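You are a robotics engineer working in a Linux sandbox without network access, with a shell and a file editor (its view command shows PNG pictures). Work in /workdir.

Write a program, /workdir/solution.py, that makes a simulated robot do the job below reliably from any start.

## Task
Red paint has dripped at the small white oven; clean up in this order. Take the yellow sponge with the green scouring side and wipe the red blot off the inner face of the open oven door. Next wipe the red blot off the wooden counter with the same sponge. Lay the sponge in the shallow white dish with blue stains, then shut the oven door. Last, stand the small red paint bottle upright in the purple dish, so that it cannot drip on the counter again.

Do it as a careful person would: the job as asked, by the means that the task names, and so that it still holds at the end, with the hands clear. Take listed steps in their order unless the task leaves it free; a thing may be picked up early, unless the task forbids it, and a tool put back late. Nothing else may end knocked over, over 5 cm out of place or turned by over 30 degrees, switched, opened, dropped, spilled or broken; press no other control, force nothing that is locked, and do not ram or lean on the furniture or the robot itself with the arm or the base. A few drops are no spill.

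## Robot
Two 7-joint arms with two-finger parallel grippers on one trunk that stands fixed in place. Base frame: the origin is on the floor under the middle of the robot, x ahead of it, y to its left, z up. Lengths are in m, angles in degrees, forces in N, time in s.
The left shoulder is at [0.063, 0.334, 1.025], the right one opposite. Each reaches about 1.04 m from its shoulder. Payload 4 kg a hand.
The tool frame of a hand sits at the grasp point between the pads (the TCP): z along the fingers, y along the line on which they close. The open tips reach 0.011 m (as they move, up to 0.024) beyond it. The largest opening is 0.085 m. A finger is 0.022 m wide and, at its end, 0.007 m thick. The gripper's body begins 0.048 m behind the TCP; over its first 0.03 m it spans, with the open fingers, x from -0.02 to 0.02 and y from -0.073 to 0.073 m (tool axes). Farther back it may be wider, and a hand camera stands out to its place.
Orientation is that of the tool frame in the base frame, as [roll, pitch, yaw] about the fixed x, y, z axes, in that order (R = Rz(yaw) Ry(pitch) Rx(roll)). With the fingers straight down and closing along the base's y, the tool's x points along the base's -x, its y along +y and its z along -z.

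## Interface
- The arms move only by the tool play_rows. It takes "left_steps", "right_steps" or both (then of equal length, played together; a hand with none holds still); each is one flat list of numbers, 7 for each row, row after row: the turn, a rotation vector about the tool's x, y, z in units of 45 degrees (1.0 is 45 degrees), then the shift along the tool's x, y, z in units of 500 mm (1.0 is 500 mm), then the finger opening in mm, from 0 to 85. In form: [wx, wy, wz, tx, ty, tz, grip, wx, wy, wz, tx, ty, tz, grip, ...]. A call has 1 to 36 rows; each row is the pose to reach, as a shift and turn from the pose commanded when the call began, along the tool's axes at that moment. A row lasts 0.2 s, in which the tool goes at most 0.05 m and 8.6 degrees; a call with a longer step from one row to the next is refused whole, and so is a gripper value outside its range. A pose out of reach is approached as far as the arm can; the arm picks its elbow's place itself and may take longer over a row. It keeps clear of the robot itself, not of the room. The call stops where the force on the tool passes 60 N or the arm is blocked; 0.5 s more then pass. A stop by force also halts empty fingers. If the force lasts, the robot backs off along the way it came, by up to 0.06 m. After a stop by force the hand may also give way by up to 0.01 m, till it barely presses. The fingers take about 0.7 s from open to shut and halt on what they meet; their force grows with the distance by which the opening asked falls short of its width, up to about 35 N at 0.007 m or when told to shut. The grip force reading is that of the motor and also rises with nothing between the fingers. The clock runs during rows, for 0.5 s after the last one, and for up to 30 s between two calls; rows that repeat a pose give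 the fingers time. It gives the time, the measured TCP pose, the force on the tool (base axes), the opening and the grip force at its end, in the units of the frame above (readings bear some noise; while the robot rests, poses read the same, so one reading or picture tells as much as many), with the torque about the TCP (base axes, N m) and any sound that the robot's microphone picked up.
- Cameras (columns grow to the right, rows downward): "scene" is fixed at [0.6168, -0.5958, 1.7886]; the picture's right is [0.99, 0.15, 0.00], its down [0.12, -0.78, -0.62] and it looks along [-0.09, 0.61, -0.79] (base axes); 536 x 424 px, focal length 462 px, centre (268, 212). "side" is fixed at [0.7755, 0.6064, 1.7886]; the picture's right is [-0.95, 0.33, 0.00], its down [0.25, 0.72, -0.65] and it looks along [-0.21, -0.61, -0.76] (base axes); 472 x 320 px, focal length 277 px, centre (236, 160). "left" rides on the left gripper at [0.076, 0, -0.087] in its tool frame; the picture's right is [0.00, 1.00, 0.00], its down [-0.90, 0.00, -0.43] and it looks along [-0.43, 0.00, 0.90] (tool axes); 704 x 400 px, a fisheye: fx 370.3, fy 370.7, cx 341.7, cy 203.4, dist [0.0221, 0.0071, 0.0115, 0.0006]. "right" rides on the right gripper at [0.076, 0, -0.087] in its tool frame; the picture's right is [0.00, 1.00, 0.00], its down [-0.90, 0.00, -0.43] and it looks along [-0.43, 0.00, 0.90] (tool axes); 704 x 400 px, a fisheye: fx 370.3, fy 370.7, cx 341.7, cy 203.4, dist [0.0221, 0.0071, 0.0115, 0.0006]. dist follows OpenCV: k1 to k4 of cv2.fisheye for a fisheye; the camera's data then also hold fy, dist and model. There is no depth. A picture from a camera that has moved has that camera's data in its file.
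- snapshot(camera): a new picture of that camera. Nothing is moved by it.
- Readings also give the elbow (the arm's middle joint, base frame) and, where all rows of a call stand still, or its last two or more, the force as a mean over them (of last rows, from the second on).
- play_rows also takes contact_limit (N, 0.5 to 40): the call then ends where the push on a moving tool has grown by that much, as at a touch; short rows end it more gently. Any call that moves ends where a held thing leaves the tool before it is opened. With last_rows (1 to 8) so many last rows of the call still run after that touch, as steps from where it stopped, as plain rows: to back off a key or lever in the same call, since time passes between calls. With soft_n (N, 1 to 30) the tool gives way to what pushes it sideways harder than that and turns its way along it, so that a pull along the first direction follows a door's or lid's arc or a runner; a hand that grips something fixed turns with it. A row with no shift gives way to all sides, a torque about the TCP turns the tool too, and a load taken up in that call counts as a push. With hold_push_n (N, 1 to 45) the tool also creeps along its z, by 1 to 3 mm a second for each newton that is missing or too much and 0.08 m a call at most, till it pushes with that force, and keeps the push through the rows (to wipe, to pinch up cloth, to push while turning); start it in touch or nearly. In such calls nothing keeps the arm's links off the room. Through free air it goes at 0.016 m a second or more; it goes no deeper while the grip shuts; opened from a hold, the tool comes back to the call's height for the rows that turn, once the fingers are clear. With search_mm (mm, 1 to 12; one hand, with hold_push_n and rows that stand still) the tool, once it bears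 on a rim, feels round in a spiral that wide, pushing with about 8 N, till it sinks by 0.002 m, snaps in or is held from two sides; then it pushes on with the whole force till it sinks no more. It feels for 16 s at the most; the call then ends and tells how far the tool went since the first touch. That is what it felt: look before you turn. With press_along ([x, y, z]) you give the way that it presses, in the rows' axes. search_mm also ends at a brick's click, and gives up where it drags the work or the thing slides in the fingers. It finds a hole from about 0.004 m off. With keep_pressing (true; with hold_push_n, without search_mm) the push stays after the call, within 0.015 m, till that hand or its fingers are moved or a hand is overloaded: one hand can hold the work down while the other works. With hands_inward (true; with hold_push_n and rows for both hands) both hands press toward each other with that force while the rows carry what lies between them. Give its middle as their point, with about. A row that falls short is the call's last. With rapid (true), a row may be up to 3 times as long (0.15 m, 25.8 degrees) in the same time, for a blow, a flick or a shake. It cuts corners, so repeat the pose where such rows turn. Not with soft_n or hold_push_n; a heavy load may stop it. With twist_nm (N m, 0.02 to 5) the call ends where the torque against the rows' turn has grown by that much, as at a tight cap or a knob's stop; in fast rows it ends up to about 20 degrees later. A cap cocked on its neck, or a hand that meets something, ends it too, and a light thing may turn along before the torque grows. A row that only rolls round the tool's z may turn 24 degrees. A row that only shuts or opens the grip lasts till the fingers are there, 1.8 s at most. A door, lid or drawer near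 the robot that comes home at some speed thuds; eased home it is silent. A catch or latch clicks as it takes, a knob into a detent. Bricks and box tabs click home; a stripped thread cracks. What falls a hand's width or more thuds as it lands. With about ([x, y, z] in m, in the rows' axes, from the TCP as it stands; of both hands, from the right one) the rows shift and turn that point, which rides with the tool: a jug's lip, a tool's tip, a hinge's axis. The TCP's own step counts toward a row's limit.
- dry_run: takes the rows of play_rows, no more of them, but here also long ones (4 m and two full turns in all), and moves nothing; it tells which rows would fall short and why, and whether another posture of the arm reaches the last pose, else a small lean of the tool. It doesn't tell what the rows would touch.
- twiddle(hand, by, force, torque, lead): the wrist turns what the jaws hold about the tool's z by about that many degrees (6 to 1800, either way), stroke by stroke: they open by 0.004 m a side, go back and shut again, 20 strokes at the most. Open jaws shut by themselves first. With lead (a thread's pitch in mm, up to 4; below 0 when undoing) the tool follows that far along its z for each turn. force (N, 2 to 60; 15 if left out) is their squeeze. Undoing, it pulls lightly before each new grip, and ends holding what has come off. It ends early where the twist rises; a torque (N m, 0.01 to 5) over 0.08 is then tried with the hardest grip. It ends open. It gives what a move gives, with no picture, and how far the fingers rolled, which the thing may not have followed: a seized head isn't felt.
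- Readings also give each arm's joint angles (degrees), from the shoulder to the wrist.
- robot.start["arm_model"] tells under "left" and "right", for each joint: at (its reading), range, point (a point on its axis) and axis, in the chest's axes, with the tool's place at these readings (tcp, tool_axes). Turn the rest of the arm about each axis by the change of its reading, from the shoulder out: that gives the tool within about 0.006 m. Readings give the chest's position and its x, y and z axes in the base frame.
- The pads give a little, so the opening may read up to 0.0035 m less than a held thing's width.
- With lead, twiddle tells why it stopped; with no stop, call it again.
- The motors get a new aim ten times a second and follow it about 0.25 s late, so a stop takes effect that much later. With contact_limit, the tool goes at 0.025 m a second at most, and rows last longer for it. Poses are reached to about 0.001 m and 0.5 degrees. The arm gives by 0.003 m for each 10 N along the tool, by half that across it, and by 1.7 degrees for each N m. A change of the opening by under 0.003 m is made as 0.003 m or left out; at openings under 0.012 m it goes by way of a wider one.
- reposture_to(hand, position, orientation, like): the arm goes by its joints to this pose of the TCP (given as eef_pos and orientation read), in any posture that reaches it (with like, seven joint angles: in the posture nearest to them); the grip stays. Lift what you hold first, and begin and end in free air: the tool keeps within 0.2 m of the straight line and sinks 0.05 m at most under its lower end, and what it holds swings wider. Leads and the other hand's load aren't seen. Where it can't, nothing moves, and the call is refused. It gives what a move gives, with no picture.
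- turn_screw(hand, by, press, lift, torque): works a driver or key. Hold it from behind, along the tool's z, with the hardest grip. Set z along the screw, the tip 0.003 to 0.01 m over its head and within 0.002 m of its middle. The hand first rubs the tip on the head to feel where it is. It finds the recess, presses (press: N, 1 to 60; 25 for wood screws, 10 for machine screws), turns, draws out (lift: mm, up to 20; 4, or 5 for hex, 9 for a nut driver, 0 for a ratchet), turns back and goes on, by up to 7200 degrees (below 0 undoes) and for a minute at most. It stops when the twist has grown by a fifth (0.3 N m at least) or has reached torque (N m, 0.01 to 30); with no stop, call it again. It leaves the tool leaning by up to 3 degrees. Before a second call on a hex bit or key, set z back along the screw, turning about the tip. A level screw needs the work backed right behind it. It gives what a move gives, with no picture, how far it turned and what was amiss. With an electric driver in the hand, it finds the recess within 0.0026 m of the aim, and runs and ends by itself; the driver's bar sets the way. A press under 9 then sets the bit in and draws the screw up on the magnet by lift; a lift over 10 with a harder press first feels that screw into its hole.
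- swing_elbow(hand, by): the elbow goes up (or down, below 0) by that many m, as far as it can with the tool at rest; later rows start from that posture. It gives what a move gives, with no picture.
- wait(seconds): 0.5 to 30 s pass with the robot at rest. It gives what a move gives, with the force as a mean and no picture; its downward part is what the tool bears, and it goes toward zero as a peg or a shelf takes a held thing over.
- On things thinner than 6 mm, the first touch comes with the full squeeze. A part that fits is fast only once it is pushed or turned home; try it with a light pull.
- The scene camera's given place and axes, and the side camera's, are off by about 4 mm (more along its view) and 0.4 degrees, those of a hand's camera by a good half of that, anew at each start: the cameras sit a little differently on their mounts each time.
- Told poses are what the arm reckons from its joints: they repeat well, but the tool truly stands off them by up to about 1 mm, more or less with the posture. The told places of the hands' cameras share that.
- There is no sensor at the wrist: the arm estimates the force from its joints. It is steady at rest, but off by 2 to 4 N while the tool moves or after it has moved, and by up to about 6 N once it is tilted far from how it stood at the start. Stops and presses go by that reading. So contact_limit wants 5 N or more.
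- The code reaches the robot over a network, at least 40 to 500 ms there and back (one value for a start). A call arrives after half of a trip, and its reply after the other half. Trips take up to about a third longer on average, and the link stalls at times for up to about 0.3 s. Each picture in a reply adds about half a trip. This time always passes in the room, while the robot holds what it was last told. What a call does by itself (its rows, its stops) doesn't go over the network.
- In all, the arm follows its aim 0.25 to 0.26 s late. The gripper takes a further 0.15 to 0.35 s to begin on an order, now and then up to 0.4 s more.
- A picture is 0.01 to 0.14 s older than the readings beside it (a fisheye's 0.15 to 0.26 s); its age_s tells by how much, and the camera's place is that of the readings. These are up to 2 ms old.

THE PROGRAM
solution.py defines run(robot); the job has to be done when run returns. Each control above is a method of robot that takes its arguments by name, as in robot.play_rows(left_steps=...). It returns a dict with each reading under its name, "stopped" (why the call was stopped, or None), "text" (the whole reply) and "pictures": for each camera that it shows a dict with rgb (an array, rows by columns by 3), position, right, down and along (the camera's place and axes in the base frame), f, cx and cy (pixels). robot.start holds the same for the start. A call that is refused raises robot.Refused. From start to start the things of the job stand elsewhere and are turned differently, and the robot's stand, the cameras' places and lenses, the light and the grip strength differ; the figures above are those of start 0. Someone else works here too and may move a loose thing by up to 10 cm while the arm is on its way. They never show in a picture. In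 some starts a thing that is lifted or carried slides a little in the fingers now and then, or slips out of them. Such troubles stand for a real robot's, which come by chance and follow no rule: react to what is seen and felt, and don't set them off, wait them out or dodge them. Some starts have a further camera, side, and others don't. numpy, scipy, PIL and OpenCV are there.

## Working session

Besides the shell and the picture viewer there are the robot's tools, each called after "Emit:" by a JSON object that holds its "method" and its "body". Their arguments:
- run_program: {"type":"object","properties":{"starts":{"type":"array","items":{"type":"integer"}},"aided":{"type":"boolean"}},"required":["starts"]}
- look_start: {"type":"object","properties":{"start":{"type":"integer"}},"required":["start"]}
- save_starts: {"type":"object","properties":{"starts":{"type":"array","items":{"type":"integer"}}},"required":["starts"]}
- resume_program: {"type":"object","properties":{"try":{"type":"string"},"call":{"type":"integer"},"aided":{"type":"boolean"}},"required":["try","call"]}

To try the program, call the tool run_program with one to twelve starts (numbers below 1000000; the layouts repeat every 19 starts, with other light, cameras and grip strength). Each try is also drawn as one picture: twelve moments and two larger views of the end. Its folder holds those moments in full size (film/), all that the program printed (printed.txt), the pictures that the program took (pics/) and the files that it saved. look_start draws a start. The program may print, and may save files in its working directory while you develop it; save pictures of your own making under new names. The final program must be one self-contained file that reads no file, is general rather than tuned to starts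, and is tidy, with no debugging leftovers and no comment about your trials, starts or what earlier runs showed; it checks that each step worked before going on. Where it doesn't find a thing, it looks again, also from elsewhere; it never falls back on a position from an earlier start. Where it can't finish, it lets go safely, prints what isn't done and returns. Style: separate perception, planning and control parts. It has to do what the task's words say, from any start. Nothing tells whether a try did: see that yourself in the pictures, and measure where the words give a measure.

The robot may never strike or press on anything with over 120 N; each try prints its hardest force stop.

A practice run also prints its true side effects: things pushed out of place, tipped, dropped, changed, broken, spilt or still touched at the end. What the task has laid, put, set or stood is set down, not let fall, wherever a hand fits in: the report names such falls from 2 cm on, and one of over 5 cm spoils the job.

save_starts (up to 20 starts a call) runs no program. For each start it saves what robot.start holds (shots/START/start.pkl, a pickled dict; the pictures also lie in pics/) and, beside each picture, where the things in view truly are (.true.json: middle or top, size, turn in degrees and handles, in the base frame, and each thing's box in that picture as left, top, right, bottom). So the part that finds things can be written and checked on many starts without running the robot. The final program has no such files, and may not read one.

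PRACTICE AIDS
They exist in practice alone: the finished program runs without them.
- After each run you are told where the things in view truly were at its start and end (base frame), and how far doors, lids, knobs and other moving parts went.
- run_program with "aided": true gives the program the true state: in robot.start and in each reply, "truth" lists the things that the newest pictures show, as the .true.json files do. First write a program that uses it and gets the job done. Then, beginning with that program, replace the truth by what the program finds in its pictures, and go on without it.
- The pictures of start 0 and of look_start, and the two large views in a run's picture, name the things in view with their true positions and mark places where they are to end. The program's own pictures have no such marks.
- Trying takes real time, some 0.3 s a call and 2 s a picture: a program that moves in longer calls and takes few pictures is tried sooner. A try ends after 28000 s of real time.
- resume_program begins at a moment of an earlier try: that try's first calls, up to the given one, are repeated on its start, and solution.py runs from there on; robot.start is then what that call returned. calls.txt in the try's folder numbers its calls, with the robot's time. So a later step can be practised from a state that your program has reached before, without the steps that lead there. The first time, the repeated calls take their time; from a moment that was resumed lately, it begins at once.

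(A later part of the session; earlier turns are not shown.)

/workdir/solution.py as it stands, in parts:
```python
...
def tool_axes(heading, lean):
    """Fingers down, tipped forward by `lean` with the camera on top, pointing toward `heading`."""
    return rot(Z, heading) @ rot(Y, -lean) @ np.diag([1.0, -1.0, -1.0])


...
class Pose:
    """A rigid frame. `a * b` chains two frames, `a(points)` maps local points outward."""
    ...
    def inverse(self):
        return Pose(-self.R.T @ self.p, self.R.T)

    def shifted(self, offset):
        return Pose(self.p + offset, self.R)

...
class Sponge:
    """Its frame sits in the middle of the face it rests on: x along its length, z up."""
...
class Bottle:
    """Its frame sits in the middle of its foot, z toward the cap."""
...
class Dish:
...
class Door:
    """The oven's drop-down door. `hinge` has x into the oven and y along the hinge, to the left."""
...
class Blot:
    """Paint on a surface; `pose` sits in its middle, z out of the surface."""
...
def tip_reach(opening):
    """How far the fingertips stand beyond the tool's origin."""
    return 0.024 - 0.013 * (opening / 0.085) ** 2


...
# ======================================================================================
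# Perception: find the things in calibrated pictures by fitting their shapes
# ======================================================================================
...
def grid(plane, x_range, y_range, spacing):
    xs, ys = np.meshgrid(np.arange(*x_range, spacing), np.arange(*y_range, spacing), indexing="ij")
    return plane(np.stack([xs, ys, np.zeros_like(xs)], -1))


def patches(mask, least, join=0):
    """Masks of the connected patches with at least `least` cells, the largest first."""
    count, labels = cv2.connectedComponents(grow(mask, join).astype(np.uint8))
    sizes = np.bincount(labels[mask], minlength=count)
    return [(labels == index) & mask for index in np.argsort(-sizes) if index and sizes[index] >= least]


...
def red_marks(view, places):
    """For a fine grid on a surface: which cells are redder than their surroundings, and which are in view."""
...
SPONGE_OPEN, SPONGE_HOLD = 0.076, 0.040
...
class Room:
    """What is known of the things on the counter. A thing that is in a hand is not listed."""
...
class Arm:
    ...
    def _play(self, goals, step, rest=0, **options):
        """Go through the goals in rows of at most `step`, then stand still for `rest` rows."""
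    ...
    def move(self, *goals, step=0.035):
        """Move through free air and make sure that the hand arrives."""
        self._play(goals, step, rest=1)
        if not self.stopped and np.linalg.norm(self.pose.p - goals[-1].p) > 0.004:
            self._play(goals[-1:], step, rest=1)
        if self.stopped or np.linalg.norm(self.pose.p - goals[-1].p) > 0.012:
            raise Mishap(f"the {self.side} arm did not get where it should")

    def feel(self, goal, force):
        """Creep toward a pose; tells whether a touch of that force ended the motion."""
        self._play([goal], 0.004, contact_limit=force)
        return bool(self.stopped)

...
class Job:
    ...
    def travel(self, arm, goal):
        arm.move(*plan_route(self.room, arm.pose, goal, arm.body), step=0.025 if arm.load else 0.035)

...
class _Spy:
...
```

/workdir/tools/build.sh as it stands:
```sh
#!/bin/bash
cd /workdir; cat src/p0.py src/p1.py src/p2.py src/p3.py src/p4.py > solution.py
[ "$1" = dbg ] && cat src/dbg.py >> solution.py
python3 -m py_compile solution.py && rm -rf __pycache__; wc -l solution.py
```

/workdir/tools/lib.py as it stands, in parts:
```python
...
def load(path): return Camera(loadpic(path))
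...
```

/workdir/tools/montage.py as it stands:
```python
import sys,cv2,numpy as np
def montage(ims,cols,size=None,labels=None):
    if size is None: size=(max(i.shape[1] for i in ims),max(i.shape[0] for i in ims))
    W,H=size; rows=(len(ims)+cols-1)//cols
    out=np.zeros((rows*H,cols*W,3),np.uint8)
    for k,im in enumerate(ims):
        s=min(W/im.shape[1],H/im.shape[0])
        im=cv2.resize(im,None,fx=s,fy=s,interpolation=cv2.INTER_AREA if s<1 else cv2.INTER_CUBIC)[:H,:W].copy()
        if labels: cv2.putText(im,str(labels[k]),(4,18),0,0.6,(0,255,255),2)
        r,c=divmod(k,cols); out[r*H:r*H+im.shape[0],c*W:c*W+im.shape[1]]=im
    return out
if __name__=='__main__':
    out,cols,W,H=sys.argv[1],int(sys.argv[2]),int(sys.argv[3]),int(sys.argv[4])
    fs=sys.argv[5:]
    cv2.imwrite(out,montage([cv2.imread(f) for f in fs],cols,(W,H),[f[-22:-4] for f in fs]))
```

View /workdir/view/a.png

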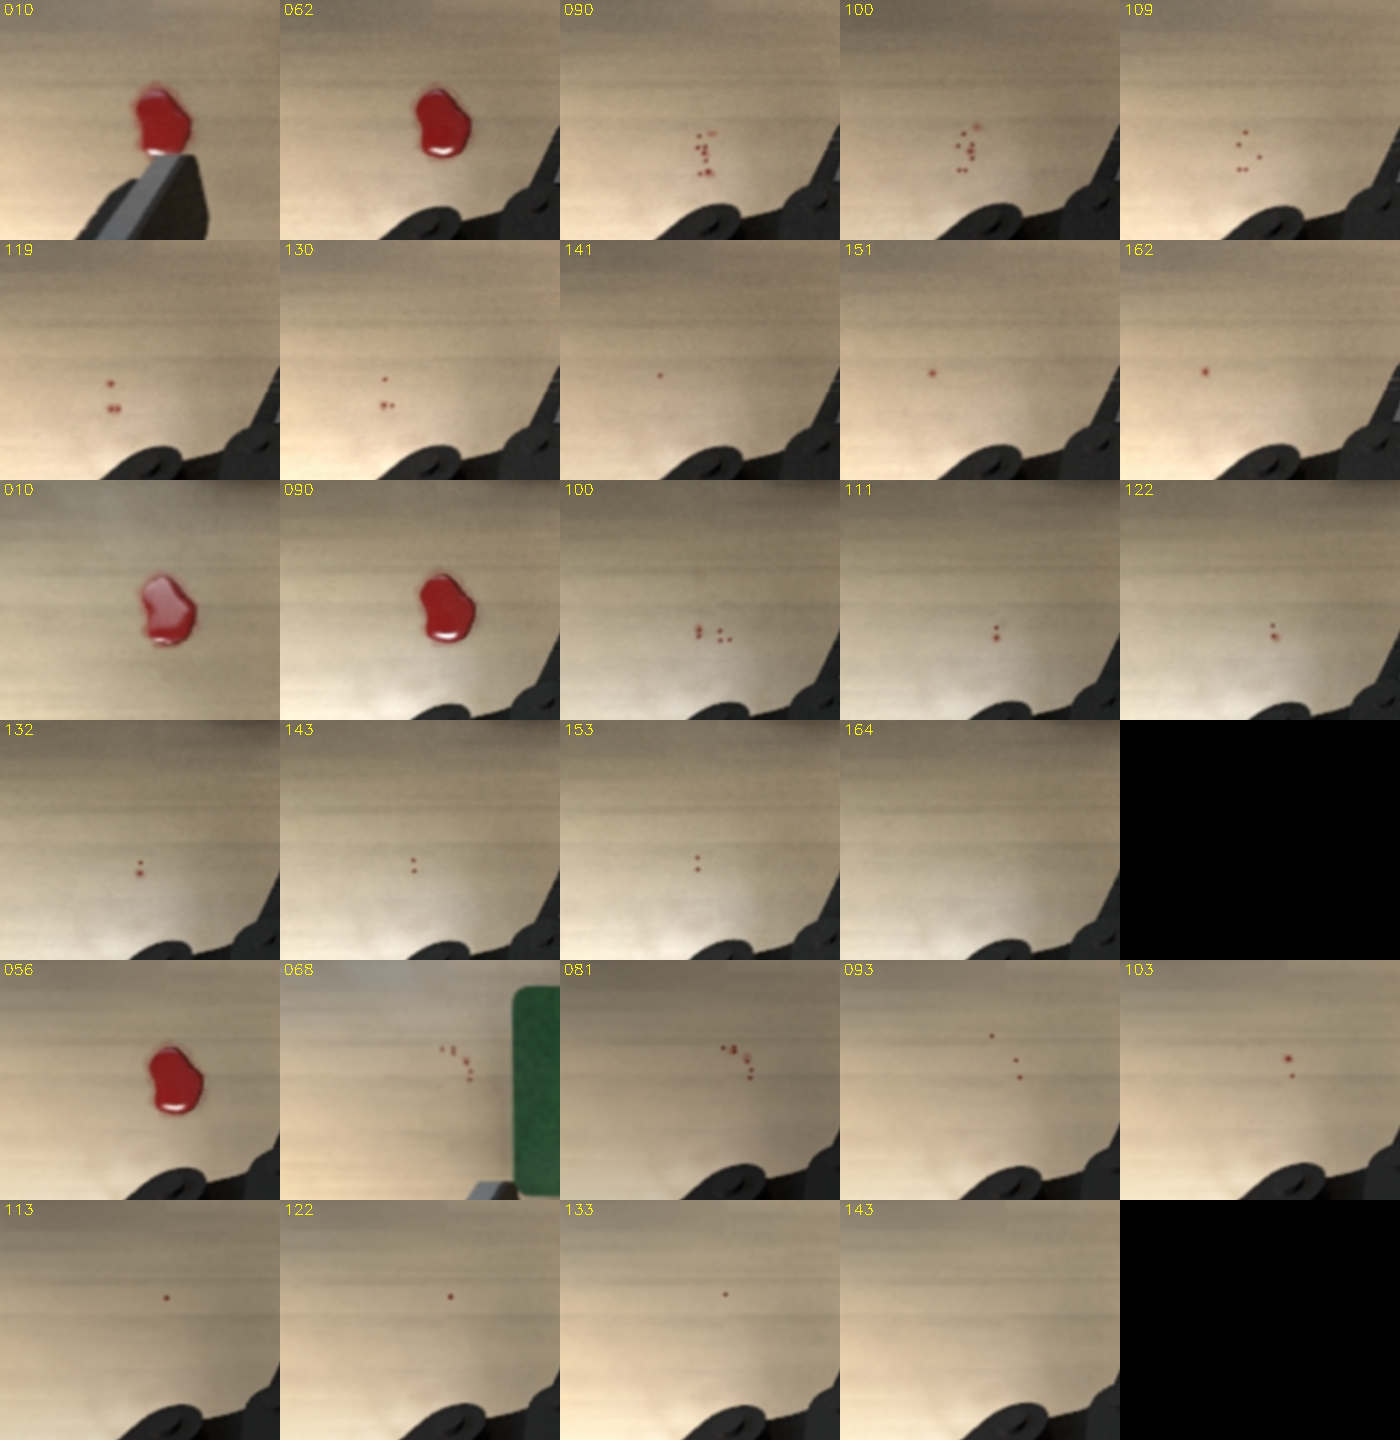

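```bash
cd /workdir && cat > src/x5.py <<'E'

def run(robot):
    robot = _Spy(robot)
    robot.start.setdefault("pictures", {})
    job = Job(robot); arm = job.right
    job.room = Room(Door(Pose([0.787, -0.311, 0.922])), None, Dish(np.array([0.77, -0.05, 0.9]), 0.02), Dish(np.array([0.715, 0.237, 0.9]), 0.036), None, Bottle(Pose([0.601, 0.303, 0.9])))
    axes = tool_axes(0, 30)
    arm.load = Sponge(Pose(Z * 0.021 - axes[:, 2] * tip_reach(SPONGE_HOLD), axes).inverse()); arm.opening = SPONGE_HOLD
    blot = Blot(Pose([0.616, 0.035, 0.9]), 0.018)
    places = grid(blot.pose, (-0.07, 0.07), (-0.085, 0.085), 0.0005)
    look = Pose([0.616, -0.09, 1.005], tool_axes(0, 24))
    def marks():
        job.travel(arm, look)
        m, _ = red_marks(job.look(arm), places)
        print("marks", m.sum(), [((places[p].mean(0) - blot.pose.p)[:2] * 1000).round().tolist() for p in patches(m, 3)])
        return m
    m = marks()
    for offsets, push, rest in PLAN:
        if m.sum() < 3: break
        spot = Pose(places[m].mean(0))
        poses = [spot * Pose((x, y, 0)) * arm.load.pose.inverse() for x, y in offsets]
        job.travel(arm, poses[0].shifted(Z * 0.025))
        arm.feel(poses[0].shifted(-Z * 0.02), 6)
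        depth = Z * ((arm.pose.p - poses[0].p)[2] - 0.001)
        arm._play([p.shifted(depth) for p in poses], 0.012, rest=rest, hold_push_n=push, press_along=(arm.pose.R.T @ -Z).tolist())
        arm.move(arm.pose.shifted(Z * 0.04), step=0.02)
        m = marks()
E
cat > tools/x5.sh <<'E'
cd /workdir; tools/build.sh dbg >/dev/null; cat src/x5.py >> solution.py; echo "PLAN = $1" >> solution.py
E
chmod +x tools/x5.sh; sed -n 60,72p runs/017_start7/calls.txt | cut -c1-100; tools/x5.sh "[([(0,0)],3.5,15),([(0,0)],8,15),([(0.028,0)],3.5,15),([(-0.028,0)],3.5,15)]"
```

```text
60 142.1 s play_rows
61 142.3 s snapshot
62 144.2 s play_rows
63 147.1 s play_rows
64 154.9 s play_rows
65 162.7 s play_rows
66 164.1 s play_rows
67 166.6 s play_rows
68 166.8 s snapshot
69 167.2 s snapshot
70 170.1 s play_rows
71 172.7 s play_rows
72 180.6 s play_rows
```

Emit:
{"method": "resume_program", "body": {"try": "017_start7", "call": 67, "aided": true}}

```text
start 7: the program ran to its end; ended at 223 s after 27 calls; force stops 0; side effects: sponge is still touched; picture: runs/018_start7/film.png
truly, at the start (base frame, m): sponge middle [0.645, -0.093, 0.916]; mixing dish middle [0.77, -0.05, 0.91], turned 0.0 degrees; clay oven door middle [0.667, -0.311, 0.938], turned to 82.7 degrees (shut 0.0, open 88.0); separated paint bottle middle [0.601, 0.303, 0.949], turned -8.0 degrees; bead sorting dish middle [0.715, 0.237, 0.918], turned 72.0 degrees
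truly, at the end (base frame, m): sponge middle [0.624, -0.091, 0.977]; mixing dish middle [0.77, -0.05, 0.91], turned 0.0 degrees; clay oven door middle [0.667, -0.311, 0.938], turned to 82.7 degrees (shut 0.0, open 88.0); separated paint bottle middle [0.601, 0.303, 0.949], turned -8.0 degrees; bead sorting dish middle [0.715, 0.237, 0.918], turned 72.0 degrees; clay scale tare button middle [0.864, -0.005, 0.919], slid to -0.0 (shut 0.0, open 0.002); sealed bead barrel middle [0.61, 0.41, 0.95], turned 0.0 degrees; lump of clay middle [0.579, 0.528, 0.914]; clay scale middle [0.95, 0.05, 0.909], turned -90.0 degrees; bead tumbler start key middle [0.85, 0.27, 1.012], slid to -0.0 (shut 0.0, open 0.003); lump of clay middle [0.672, 0.527, 0.916]; gift bows drawer middle [0.689, -0.36, 0.703], slid to 0.0 (shut 0.0, open 0.35); clay star middle [0.924, -0.324, 1.169], turned 40.0 degrees; bead tumbler front roller middle [0.846, 0.38, 0.94], turned to 0.0 degrees (shut 0.0, open 360.0); bead tumbler middle [0.88, 0.343, 0.955], turned -90.0 degrees
truly, parts that move: clay oven door turns from 0 (shut) to 88 (open) degrees: 82.7 at the start, 82.7 to 82.7 on the way, 82.7 at the end; bead tumbler start key slides from 0 (shut) to 3 (open) mm: -0 at the start, -0 to -0 on the way, -0 at the end; bead tumbler front roller turns from 0 (shut) to 360 (open) degrees: 0 at the start, 0 to 0 on the way, 0 at the end; clay oven temperature dial turns from 0 (shut) to 270 (open) degrees: -0 at the start, -0 to -0 on the way, -0 at the end; clay scale tare button slides from 0 (shut) to 2 (open) mm: -0 at the start, -0 to -0 on the way, -0 at the end; gift bows drawer slides from 0 (shut) to 350 (open) mm: 0 at the start, 0 to 0 on the way, 0 at the end; clay oven timer dial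 turns from 0 (shut) to 270 (open) degrees: -0 at the start, -0 to -0 on the way, -0 at the end
marks 342 [[-16.0, 8.0], [-27.0, 6.0], [-7.0, 4.0], [-8.0, 11.0]]
marks 323 [[-27.0, 12.0], [-28.0, -7.0], [-14.0, 10.0], [-8.0, 11.0], [-6.0, 6.0], [-21.0, 8.0]]
marks 292 [[-7.0, 5.0], [-28.0, 10.0], [-9.0, 10.0], [-21.0, 7.0], [-15.0, 11.0], [-26.0, -9.0]]
marks 94 [[-8.0, 5.0], [-23.0, 6.0], [-10.0, 10.0]]
marks 128 [[-9.0, 6.0]]
```

```bash
cd /workdir && tools/x5.sh "[([(0.034,0),(0.034,0.02),(0.034,-0.02),(0.034,0.02),(0.034,-0.02),(0.034,0)],3.5,0)]*3"
```

```text
(no output)
```

Emit:
{"method": "resume_program", "body": {"try": "017_start7", "call": 67}}

```text
start 7: the program ran to its end; ended at 195 s after 14 calls; force stops 0; side effects: sponge is still touched; picture: runs/019_start7/film.png
truly, at the start (base frame, m): sponge middle [0.645, -0.093, 0.916]; mixing dish middle [0.77, -0.05, 0.91], turned 0.0 degrees; clay oven door middle [0.667, -0.311, 0.938], turned to 82.7 degrees (shut 0.0, open 88.0); separated paint bottle middle [0.601, 0.303, 0.949], turned -8.0 degrees; bead sorting dish middle [0.715, 0.237, 0.918], turned 72.0 degrees
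truly, at the end (base frame, m): sponge middle [0.625, -0.09, 0.976]; mixing dish middle [0.77, -0.05, 0.91], turned 0.0 degrees; clay oven door middle [0.667, -0.311, 0.938], turned to 82.7 degrees (shut 0.0, open 88.0); separated paint bottle middle [0.601, 0.303, 0.949], turned -8.0 degrees; bead sorting dish middle [0.715, 0.237, 0.918], turned 72.0 degrees; clay scale tare button middle [0.864, -0.005, 0.919], slid to -0.0 (shut 0.0, open 0.002); sealed bead barrel middle [0.61, 0.41, 0.95], turned 0.0 degrees; lump of clay middle [0.579, 0.528, 0.914]; clay scale middle [0.95, 0.05, 0.909], turned -90.0 degrees; bead tumbler start key middle [0.85, 0.27, 1.012], slid to -0.0 (shut 0.0, open 0.003); lump of clay middle [0.672, 0.527, 0.916]; bead tumbler front roller middle [0.846, 0.38, 0.94], turned to 0.0 degrees (shut 0.0, open 360.0); bead tumbler middle [0.88, 0.343, 0.955], turned -90.0 degrees
truly, parts that move: clay oven door turns from 0 (shut) to 88 (open) degrees: 82.7 at the start, 82.7 to 82.7 on the way, 82.7 at the end; clay scale tare button slides from 0 (shut) to 2 (open) mm: -0 at the start, -0 to -0 on the way, -0 at the end; bead tumbler start key slides from 0 (shut) to 3 (open) mm: -0 at the start, -0 to -0 on the way, -0 at the end; bead tumbler front roller turns from 0 (shut) to 360 (open) degrees: 0 at the start, 0 to 0 on the way, 0 at the end; bead tumbler rear roller turns from 0 (shut) to 360 (open) degrees: 0 at the start, 0 to 0 on the way, 0 at the end
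marks 313 [[-16.0, 8.0], [-27.0, 7.0], [-7.0, 4.0], [-8.0, 11.0]]
marks 100 [[-7.0, 5.0], [-15.0, 6.0], [-22.0, 8.0]]
marks 0 []
```

```bash
cd /workdir && tools/x5.sh "[([(-0.034,0),(-0.034,0.02),(-0.034,-0.02),(-0.034,0.02),(-0.034,-0.02),(-0.034,0)],3.5,0)]*3"
```

```text
(no output)
```

Emit:
{"method": "resume_program", "body": {"try": "017_start7", "call": 67}}

```text
start 7: the program ran to its end; ended at 209 s after 20 calls; force stops 0; side effects: sponge is still touched; picture: runs/020_start7/film.png
truly, at the start (base frame, m): sponge middle [0.645, -0.093, 0.916]; mixing dish middle [0.77, -0.05, 0.91], turned 0.0 degrees; clay oven door middle [0.667, -0.311, 0.938], turned to 82.7 degrees (shut 0.0, open 88.0); separated paint bottle middle [0.601, 0.303, 0.949], turned -8.0 degrees; bead sorting dish middle [0.715, 0.237, 0.918], turned 72.0 degrees
truly, at the end (base frame, m): sponge middle [0.624, -0.091, 0.976]; mixing dish middle [0.77, -0.05, 0.91], turned 0.0 degrees; clay oven door middle [0.667, -0.311, 0.938], turned to 82.7 degrees (shut 0.0, open 88.0); separated paint bottle middle [0.601, 0.303, 0.949], turned -8.0 degrees; bead sorting dish middle [0.715, 0.237, 0.918], turned 72.0 degrees; clay scale tare button middle [0.864, -0.005, 0.919], slid to -0.0 (shut 0.0, open 0.002); sealed bead barrel middle [0.61, 0.41, 0.95], turned 0.0 degrees; lump of clay middle [0.579, 0.528, 0.914]; clay scale middle [0.95, 0.05, 0.909], turned -90.0 degrees; bead tumbler start key middle [0.85, 0.27, 1.012], slid to -0.0 (shut 0.0, open 0.003); lump of clay middle [0.672, 0.527, 0.916]; bead tumbler front roller middle [0.846, 0.38, 0.94], turned to 0.0 degrees (shut 0.0, open 360.0); bead tumbler middle [0.88, 0.343,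 0.955], turned -90.0 degrees
truly, parts that move: clay oven door turns from 0 (shut) to 88 (open) degrees: 82.7 at the start, 82.7 to 82.7 on the way, 82.7 at the end; clay scale tare button slides from 0 (shut) to 2 (open) mm: -0 at the start, -0 to -0 on the way, -0 at the end; bead tumbler start key slides from 0 (shut) to 3 (open) mm: -0 at the start, -0 to -0 on the way, -0 at the end; bead tumbler front roller turns from 0 (shut) to 360 (open) degrees: 0 at the start, 0 to 0 on the way, 0 at the end
marks 313 [[-16.0, 8.0], [-27.0, 7.0], [-7.0, 4.0], [-8.0, 11.0]]
marks 158 [[-12.0, 8.0], [-27.0, 10.0], [-26.0, 3.0], [-16.0, 7.0], [-20.0, 5.0]]
marks 482 [[-23.0, -1.0], [-7.0, 10.0], [-27.0, 9.0], [-4.0, -3.0]]
marks 38 [[-17.0, -9.0], [-25.0, -4.0]]
```

```bash
cd /workdir && tools/x5.sh "[([(0,-0.045),(0,0.045)],3.5,0),([(0,0.045),(0,-0.045)],3.5,0),([(0.04,0),(-0.04,0)],3.5,0)]"
```

```text
(no output)
```

Emit:
{"method": "resume_program", "body": {"try": "017_start7", "call": 67}}

```text
start 7: the program ran to its end; ended at 206 s after 21 calls; force stops 0; side effects: sponge is still touched; picture: runs/021_start7/film.png
truly, at the start (base frame, m): sponge middle [0.645, -0.093, 0.916]; mixing dish middle [0.77, -0.05, 0.91], turned 0.0 degrees; clay oven door middle [0.667, -0.311, 0.938], turned to 82.7 degrees (shut 0.0, open 88.0); separated paint bottle middle [0.601, 0.303, 0.949], turned -8.0 degrees; bead sorting dish middle [0.715, 0.237, 0.918], turned 72.0 degrees
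truly, at the end (base frame, m): sponge middle [0.624, -0.091, 0.976]; mixing dish middle [0.77, -0.05, 0.91], turned 0.0 degrees; clay oven door middle [0.667, -0.311, 0.938], turned to 82.7 degrees (shut 0.0, open 88.0); separated paint bottle middle [0.601, 0.303, 0.949], turned -8.0 degrees; bead sorting dish middle [0.715, 0.237, 0.918], turned 72.0 degrees; clay scale tare button middle [0.864, -0.005, 0.919], slid to -0.0 (shut 0.0, open 0.002); sealed bead barrel middle [0.61, 0.41, 0.95], turned 0.0 degrees; lump of clay middle [0.579, 0.528, 0.914]; clay scale middle [0.95, 0.05, 0.909], turned -90.0 degrees; bead tumbler start key middle [0.85, 0.27, 1.012], slid to -0.0 (shut 0.0, open 0.003); lump of clay middle [0.672, 0.527, 0.916]; bead tumbler front roller middle [0.846, 0.38, 0.94], turned to 0.0 degrees (shut 0.0, open 360.0); bead tumbler middle [0.88, 0.343, 0.955], turned -90.0 degrees
truly, parts that move: clay oven door turns from 0 (shut) to 88 (open) degrees: 82.7 at the start, 82.7 to 82.7 on the way, 82.7 at the end; clay scale tare button slides from 0 (shut) to 2 (open) mm: -0 at the start, -0 to -0 on the way, -0 at the end; bead tumbler start key slides from 0 (shut) to 3 (open) mm: -0 at the start, -0 to -0 on the way, -0 at the end; bead tumbler front roller turns from 0 (shut) to 360 (open) degrees: 0 at the start, 0 to 0 on the way, 0 at the end; bead tumbler rear roller turns from 0 (shut) to 360 (open) degrees: 0 at the start, 0 to 0 on the way, 0 at the end
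marks 313 [[-16.0, 8.0], [-27.0, 7.0], [-7.0, 4.0], [-8.0, 11.0]]
marks 183 [[-8.0, 45.0], [-14.0, 46.0], [-25.0, 42.0]]
marks 132 [[-9.0, 15.0], [-25.0, 14.0], [-14.0, 15.0]]
marks 0 []
```

```bash
cd /workdir && tools/x5.sh "[([(0,0),(0.04,0),(-0.04,0),(0.04,0),(-0.04,0),(0,0)],3.5,0)]*3"
```

```text
(no output)
```

Emit:
{"method": "resume_program", "body": {"try": "017_start7", "call": 67}}

```text
start 7: the program ran to its end; ended at 217 s after 20 calls; force stops 0; side effects: sponge is still touched; picture: runs/022_start7/film.png
truly, at the start (base frame, m): sponge middle [0.645, -0.093, 0.916]; mixing dish middle [0.77, -0.05, 0.91], turned 0.0 degrees; clay oven door middle [0.667, -0.311, 0.938], turned to 82.7 degrees (shut 0.0, open 88.0); separated paint bottle middle [0.601, 0.303, 0.949], turned -8.0 degrees; bead sorting dish middle [0.715, 0.237, 0.918], turned 72.0 degrees
truly, at the end (base frame, m): sponge middle [0.625, -0.09, 0.976]; mixing dish middle [0.77, -0.05, 0.91], turned 0.0 degrees; clay oven door middle [0.667, -0.311, 0.938], turned to 82.7 degrees (shut 0.0, open 88.0); separated paint bottle middle [0.601, 0.303, 0.949], turned -8.0 degrees; bead sorting dish middle [0.715, 0.237, 0.918], turned 72.0 degrees; clay scale tare button middle [0.864, -0.005, 0.919], slid to -0.0 (shut 0.0, open 0.002); sealed bead barrel middle [0.61, 0.41, 0.95], turned 0.0 degrees; lump of clay middle [0.579, 0.528, 0.914]; clay scale middle [0.95, 0.05, 0.909], turned -90.0 degrees; bead tumbler start key middle [0.85, 0.27, 1.012], slid to -0.0 (shut 0.0, open 0.003); lump of clay middle [0.672, 0.527, 0.916]; bead tumbler front roller middle [0.846, 0.38, 0.94], turned to 0.0 degrees (shut 0.0, open 360.0); bead tumbler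 middle [0.88, 0.343, 0.955], turned -90.0 degrees
truly, parts that move: clay oven door turns from 0 (shut) to 88 (open) degrees: 82.7 at the start, 82.7 to 82.7 on the way, 82.7 at the end; clay scale tare button slides from 0 (shut) to 2 (open) mm: -0 at the start, -0 to -0 on the way, -0 at the end; bead tumbler start key slides from 0 (shut) to 3 (open) mm: -0 at the start, -0 to -0 on the way, -0 at the end; bead tumbler front roller turns from 0 (shut) to 360 (open) degrees: 0 at the start, 0 to 0 on the way, 0 at the end
marks 313 [[-16.0, 8.0], [-27.0, 7.0], [-7.0, 4.0], [-8.0, 11.0]]
marks 250 [[-15.0, 8.0], [-7.0, 5.0], [-29.0, 10.0], [-28.0, 5.0], [-28.0, -13.0]]
marks 340 [[-19.0, 8.0], [-32.0, 9.0], [-7.0, 5.0]]
marks 183 [[-19.0, 8.0], [-8.0, 5.0]]
```

```bash
cd /workdir && python3 tools/montage.py view/a.png 2 704 400 $(ls runs/021_start7/pics/*right.png | tail -3) $(ls runs/022_start7/pics/*right.png | tail -1)
```

```text
(no output)
```

View /workdir/view/a.png

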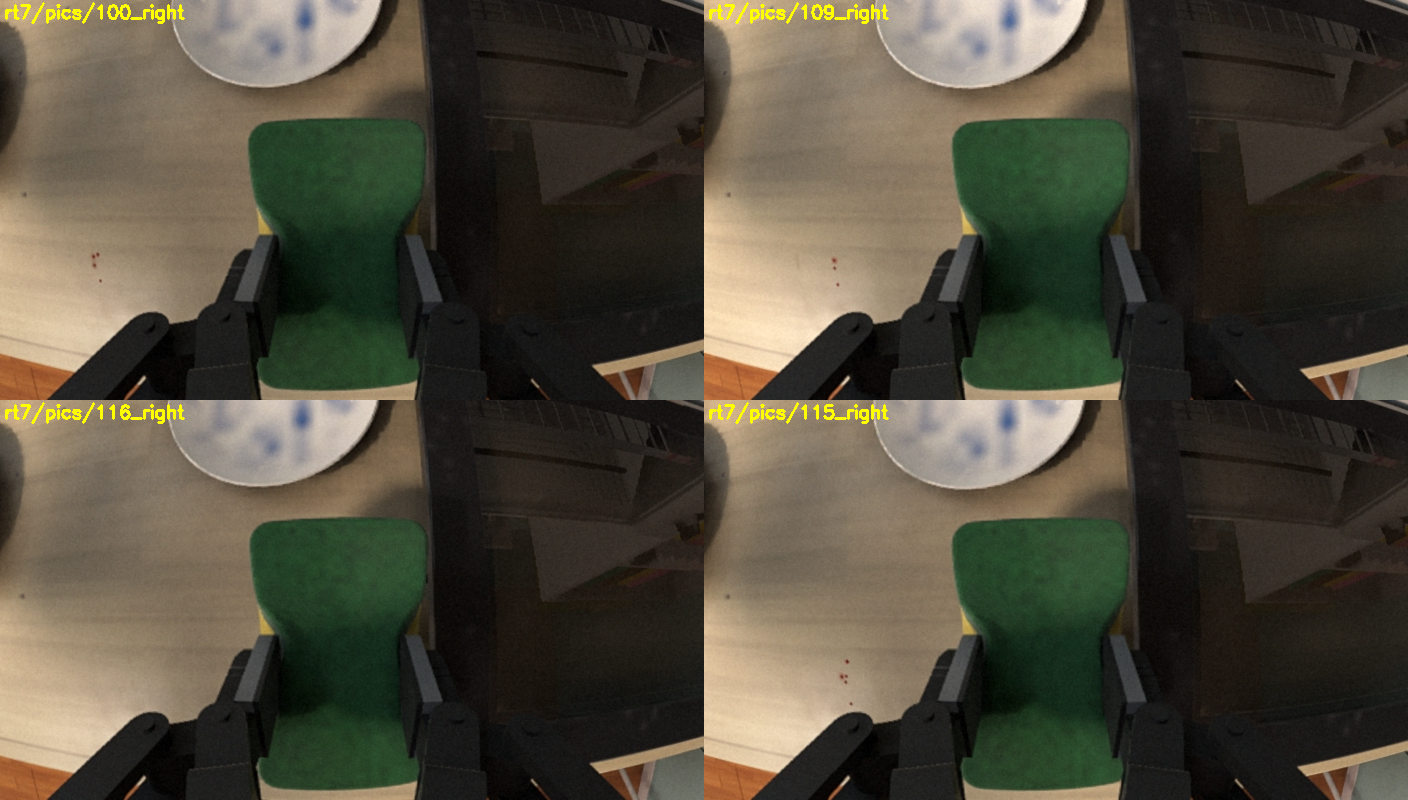

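```bash
cd /workdir && tools/x5.sh "[([(0,0),(0,0.06),(0,-0.06),(0,0.06),(0,-0.06),(0,0)],3.5,0)]*3"
```

```text
(no output)
```

Emit:
{"method": "resume_program", "body": {"try": "017_start7", "call": 67}}

```text
start 7: the program ran to its end; ended at 207 s after 16 calls; force stops 0; side effects: sponge is still touched; picture: runs/023_start7/film.png
truly, at the start (base frame, m): sponge middle [0.645, -0.093, 0.916]; mixing dish middle [0.77, -0.05, 0.91], turned 0.0 degrees; clay oven door middle [0.667, -0.311, 0.938], turned to 82.7 degrees (shut 0.0, open 88.0); separated paint bottle middle [0.601, 0.303, 0.949], turned -8.0 degrees; bead sorting dish middle [0.715, 0.237, 0.918], turned 72.0 degrees
truly, at the end (base frame, m): sponge middle [0.625, -0.09, 0.976]; mixing dish middle [0.77, -0.05, 0.91], turned 0.0 degrees; clay oven door middle [0.667, -0.311, 0.938], turned to 82.7 degrees (shut 0.0, open 88.0); separated paint bottle middle [0.601, 0.303, 0.949], turned -8.0 degrees; bead sorting dish middle [0.715, 0.237, 0.918], turned 72.0 degrees; clay scale tare button middle [0.864, -0.005, 0.919], slid to -0.0 (shut 0.0, open 0.002); sealed bead barrel middle [0.61, 0.41, 0.95], turned 0.0 degrees; lump of clay middle [0.579, 0.528, 0.914]; clay scale middle [0.95, 0.05, 0.909], turned -90.0 degrees; bead tumbler start key middle [0.85, 0.27, 1.012], slid to -0.0 (shut 0.0, open 0.003); lump of clay middle [0.672, 0.527, 0.916]; bead tumbler front roller middle [0.846, 0.38, 0.94], turned to 0.0 degrees (shut 0.0, open 360.0); bead tumbler middle [0.88, 0.343, 0.955], turned -90.0 degrees
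truly, parts that move: clay oven door turns from 0 (shut) to 88 (open) degrees: 82.7 at the start, 82.7 to 82.7 on the way, 82.7 at the end; clay scale tare button slides from 0 (shut) to 2 (open) mm: -0 at the start, -0 to -0 on the way, -0 at the end; bead tumbler start key slides from 0 (shut) to 3 (open) mm: -0 at the start, -0 to -0 on the way, -0 at the end; bead tumbler front roller turns from 0 (shut) to 360 (open) degrees: 0 at the start, 0 to 0 on the way, 0 at the end
marks 313 [[-16.0, 8.0], [-27.0, 7.0], [-7.0, 4.0], [-8.0, 11.0]]
marks 62 [[-23.0, 3.0], [-21.0, -23.0]]
marks 0 []
```

```bash
cd /workdir && tools/x5.sh "[([(0,0),(0,0.03),(0,-0.03),(0,0.03),(0,-0.03),(0,0)],7,0)]*3"
```

```text
(no output)
```

Emit:
{"method": "resume_program", "body": {"try": "017_start7", "call": 67}}

```text
start 7: the program ran to its end; ended at 215 s after 23 calls; force stops 0; side effects: sponge is still touched; picture: runs/024_start7/film.png
truly, at the start (base frame, m): sponge middle [0.645, -0.093, 0.916]; mixing dish middle [0.77, -0.05, 0.91], turned 0.0 degrees; clay oven door middle [0.667, -0.311, 0.938], turned to 82.7 degrees (shut 0.0, open 88.0); separated paint bottle middle [0.601, 0.303, 0.949], turned -8.0 degrees; bead sorting dish middle [0.715, 0.237, 0.918], turned 72.0 degrees
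truly, at the end (base frame, m): sponge middle [0.625, -0.09, 0.976]; mixing dish middle [0.77, -0.05, 0.91], turned 0.0 degrees; clay oven door middle [0.667, -0.311, 0.938], turned to 82.7 degrees (shut 0.0, open 88.0); separated paint bottle middle [0.601, 0.303, 0.949], turned -8.0 degrees; bead sorting dish middle [0.715, 0.237, 0.918], turned 72.0 degrees; clay scale tare button middle [0.864, -0.005, 0.919], slid to -0.0 (shut 0.0, open 0.002); sealed bead barrel middle [0.61, 0.41, 0.95], turned 0.0 degrees; lump of clay middle [0.579, 0.528, 0.914]; clay scale middle [0.95, 0.05, 0.909], turned -90.0 degrees; bead tumbler start key middle [0.85, 0.27, 1.012], slid to -0.0 (shut 0.0, open 0.003); lump of clay middle [0.672, 0.527, 0.916]; bead tumbler front roller middle [0.846, 0.38, 0.94], turned to 0.0 degrees (shut 0.0, open 360.0); bead tumbler middle [0.88, 0.343, 0.955], turned -90.0 degrees
truly, parts that move: clay oven door turns from 0 (shut) to 88 (open) degrees: 82.7 at the start, 82.7 to 82.7 on the way, 82.7 at the end; clay scale tare button slides from 0 (shut) to 2 (open) mm: -0 at the start, -0 to -0 on the way, -0 at the end; bead tumbler start key slides from 0 (shut) to 3 (open) mm: -0 at the start, -0 to -0 on the way, -0 at the end; bead tumbler front roller turns from 0 (shut) to 360 (open) degrees: 0 at the start, 0 to 0 on the way, 0 at the end
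marks 313 [[-16.0, 8.0], [-27.0, 7.0], [-7.0, 4.0], [-8.0, 11.0]]
marks 424 [[-27.0, 9.0], [-8.0, 6.0], [-15.0, 8.0], [-22.0, 6.0]]
marks 69 [[-29.0, 9.0]]
marks 14 [[-29.0, 8.0]]
```

```bash
cd /workdir && tools/x5.sh "[([(0.028,y) for y in [0]+[0.03,-0.03]*6+[0]],3.5,0)]*3"
```

```text
(no output)
```

Emit:
{"method": "resume_program", "body": {"try": "017_start7", "call": 61}}

```text
start 7: the program ran to its end; ended at 222 s after 25 calls; force stops 0; side effects: sponge is still touched; picture: runs/025_start7/film.png
truly, at the start (base frame, m): sponge middle [0.645, -0.093, 0.916]; mixing dish middle [0.77, -0.05, 0.91], turned 0.0 degrees; clay oven door middle [0.667, -0.311, 0.938], turned to 82.7 degrees (shut 0.0, open 88.0); separated paint bottle middle [0.601, 0.303, 0.949], turned -8.0 degrees; bead sorting dish middle [0.715, 0.237, 0.918], turned 72.0 degrees
truly, at the end (base frame, m): sponge middle [0.625, -0.09, 0.976]; mixing dish middle [0.77, -0.05, 0.91], turned 0.0 degrees; clay oven door middle [0.667, -0.311, 0.938], turned to 82.7 degrees (shut 0.0, open 88.0); separated paint bottle middle [0.601, 0.303, 0.949], turned -8.0 degrees; bead sorting dish middle [0.715, 0.237, 0.918], turned 72.0 degrees; clay scale tare button middle [0.864, -0.005, 0.919], slid to -0.0 (shut 0.0, open 0.002); sealed bead barrel middle [0.61, 0.41, 0.95], turned 0.0 degrees; lump of clay middle [0.579, 0.528, 0.914]; clay scale middle [0.95, 0.05, 0.909], turned -90.0 degrees; bead tumbler start key middle [0.85, 0.27, 1.012], slid to -0.0 (shut 0.0, open 0.003); lump of clay middle [0.672, 0.527, 0.916]; gift bows drawer middle [0.689, -0.36, 0.703], slid to 0.0 (shut 0.0, open 0.35); clay star middle [0.924, -0.324, 1.169],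 turned 40.0 degrees; bead tumbler front roller middle [0.846, 0.38, 0.94], turned to 0.0 degrees (shut 0.0, open 360.0); bead tumbler middle [0.88, 0.343, 0.955], turned -90.0 degrees
truly, parts that move: clay oven door turns from 0 (shut) to 88 (open) degrees: 82.7 at the start, 82.7 to 82.7 on the way, 82.7 at the end; bead tumbler start key slides from 0 (shut) to 3 (open) mm: -0 at the start, -0 to -0 on the way, -0 at the end; bead tumbler front roller turns from 0 (shut) to 360 (open) degrees: 0 at the start, 0 to 0 on the way, 0 at the end; clay oven temperature dial turns from 0 (shut) to 270 (open) degrees: -0 at the start, -0 to -0 on the way, -0 at the end; clay scale tare button slides from 0 (shut) to 2 (open) mm: -0 at the start, -0 to -0 on the way, -0 at the end; gift bows drawer slides from 0 (shut) to 350 (open) mm: 0 at the start, 0 to 0 on the way, 0 at the end; clay oven timer dial turns from 0 (shut) to 270 (open) degrees: -0 at the start, -0 to -0 on the way, -0 at the end; bead tumbler rear roller turns from 0 (shut) to 360 (open) degrees: 0 at the start, 0 to 0 on the way, 0 at the end
marks 2557 [[-15.0, 6.0], [9.0, 8.0], [-21.0, -11.0], [4.0, -15.0], [-9.0, -19.0], [15.0, -3.0], [-7.0, -27.0]]
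marks 187 [[16.0, 12.0], [4.0, 13.0], [-2.0, 10.0], [8.0, 10.0]]
marks 38 [[16.0, 21.0], [16.0, 16.0]]
marks 0 []
```

```bash
cd /workdir && tail -12 runs/017_start0/log.txt | cut -c1-190; python3 tools/montage.py view/a.png 2 704 400 $(ls runs/017_start0/pics/*left.png | tail -2); grep -h "EXP drop left" -A4 runs/017_start*/log.txt | grep "drop\|MOVED" | cut -c1-150
```

```text
#137 t370.1    l play 4  [0.7394, 0.1684, 0.9886] F [-1.6, 0.5, -4.2] gap 0.0328 26.7 q [11, 36, -5, 74, 7, 40, -8]
#138 t370.1 HELD bottle true-believed(tool mm) [2.0, -1.0, 2.0] {'centre': [0.747, 0.167, 0.968], 'tilt': 0}
#138 t370.1 refit_held SAME top 0.73 gain 0.00 [0.0, 0.0, 0.0] cpu 0.0
#138 t370.1 plan_setting Pose([0.689, 0.281, 0.972] h-10 l30) cpu 0.0
#138 t370.1 EXP drop left 5 9
#139 t373.2    l play 9  [0.6887, 0.2813, 1.027] F [0.1, 0.8, -0.3] gap 0.052 0.0 q [-4, 26, -10, 84, 1, 40, 6]
#140 t375.6    l play 6  [0.6287, 0.2811, 1.0896] F [-3.3, 0.2, -1.8] gap 0.06 0.1 q [4, 16, -4, 88, 7, 47, -11]
#141 t375.6 MOVED separated paint bottle [0.747, 0.167, 0.968] {'centre': [0.693, 0.311, 0.936], 'tilt': 69}
#141 t375.6 find_bottle Bottle([0.701, 0.264, 0.922] yaw 100 up [-0.17, 0.99, 0.0]) cpu 0.2
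#141 t375.6 plan_bottle_grasp None cpu 0.0
#142 t378.9    l play 9  [0.5399, 0.3401, 1.2298] F [-1.5, 1.1, -0.4] gap 0.06 0.1 q [-4, 1, -2, 81, -2, 67, 2]
#143 t380.5    r play 4  [0.5404, -0.1797, 1.2298] F [-0.2, -0.1, 0.1] gap 0.0852 0.1 q [37, 5, 14, 76, 12, 70, -25]
#138 t370.1 EXP drop left 5 9
#141 t375.6 MOVED separated paint bottle [0.747, 0.167, 0.968] {'centre': [0.693, 0.311, 0.936], 'tilt': 69}
#155 t441.4 EXP drop left 0 9
#158 t447.3 MOVED separated paint bottle [0.624, 0.176, 0.969] {'centre': [0.622, 0.174, 0.949], 'tilt': 0}
#102 t238.5 EXP drop left 0 4
#89 t202.6 EXP drop left 0 4
#85 t180.9 EXP drop left 0 4
#98 t207.1 EXP drop left 1 5
#102 t212.2 MOVED separated paint bottle [0.688, 0.227, 1.007] {'centre': [0.687, 0.226, 0.953], 'tilt': 0}
#117 t290.7 EXP drop left 0 11
#121 t298.0 MOVED separated paint bottle [0.692, 0.191, 1.005] {'centre': [0.692, 0.191, 0.953], 'tilt': 0}
```

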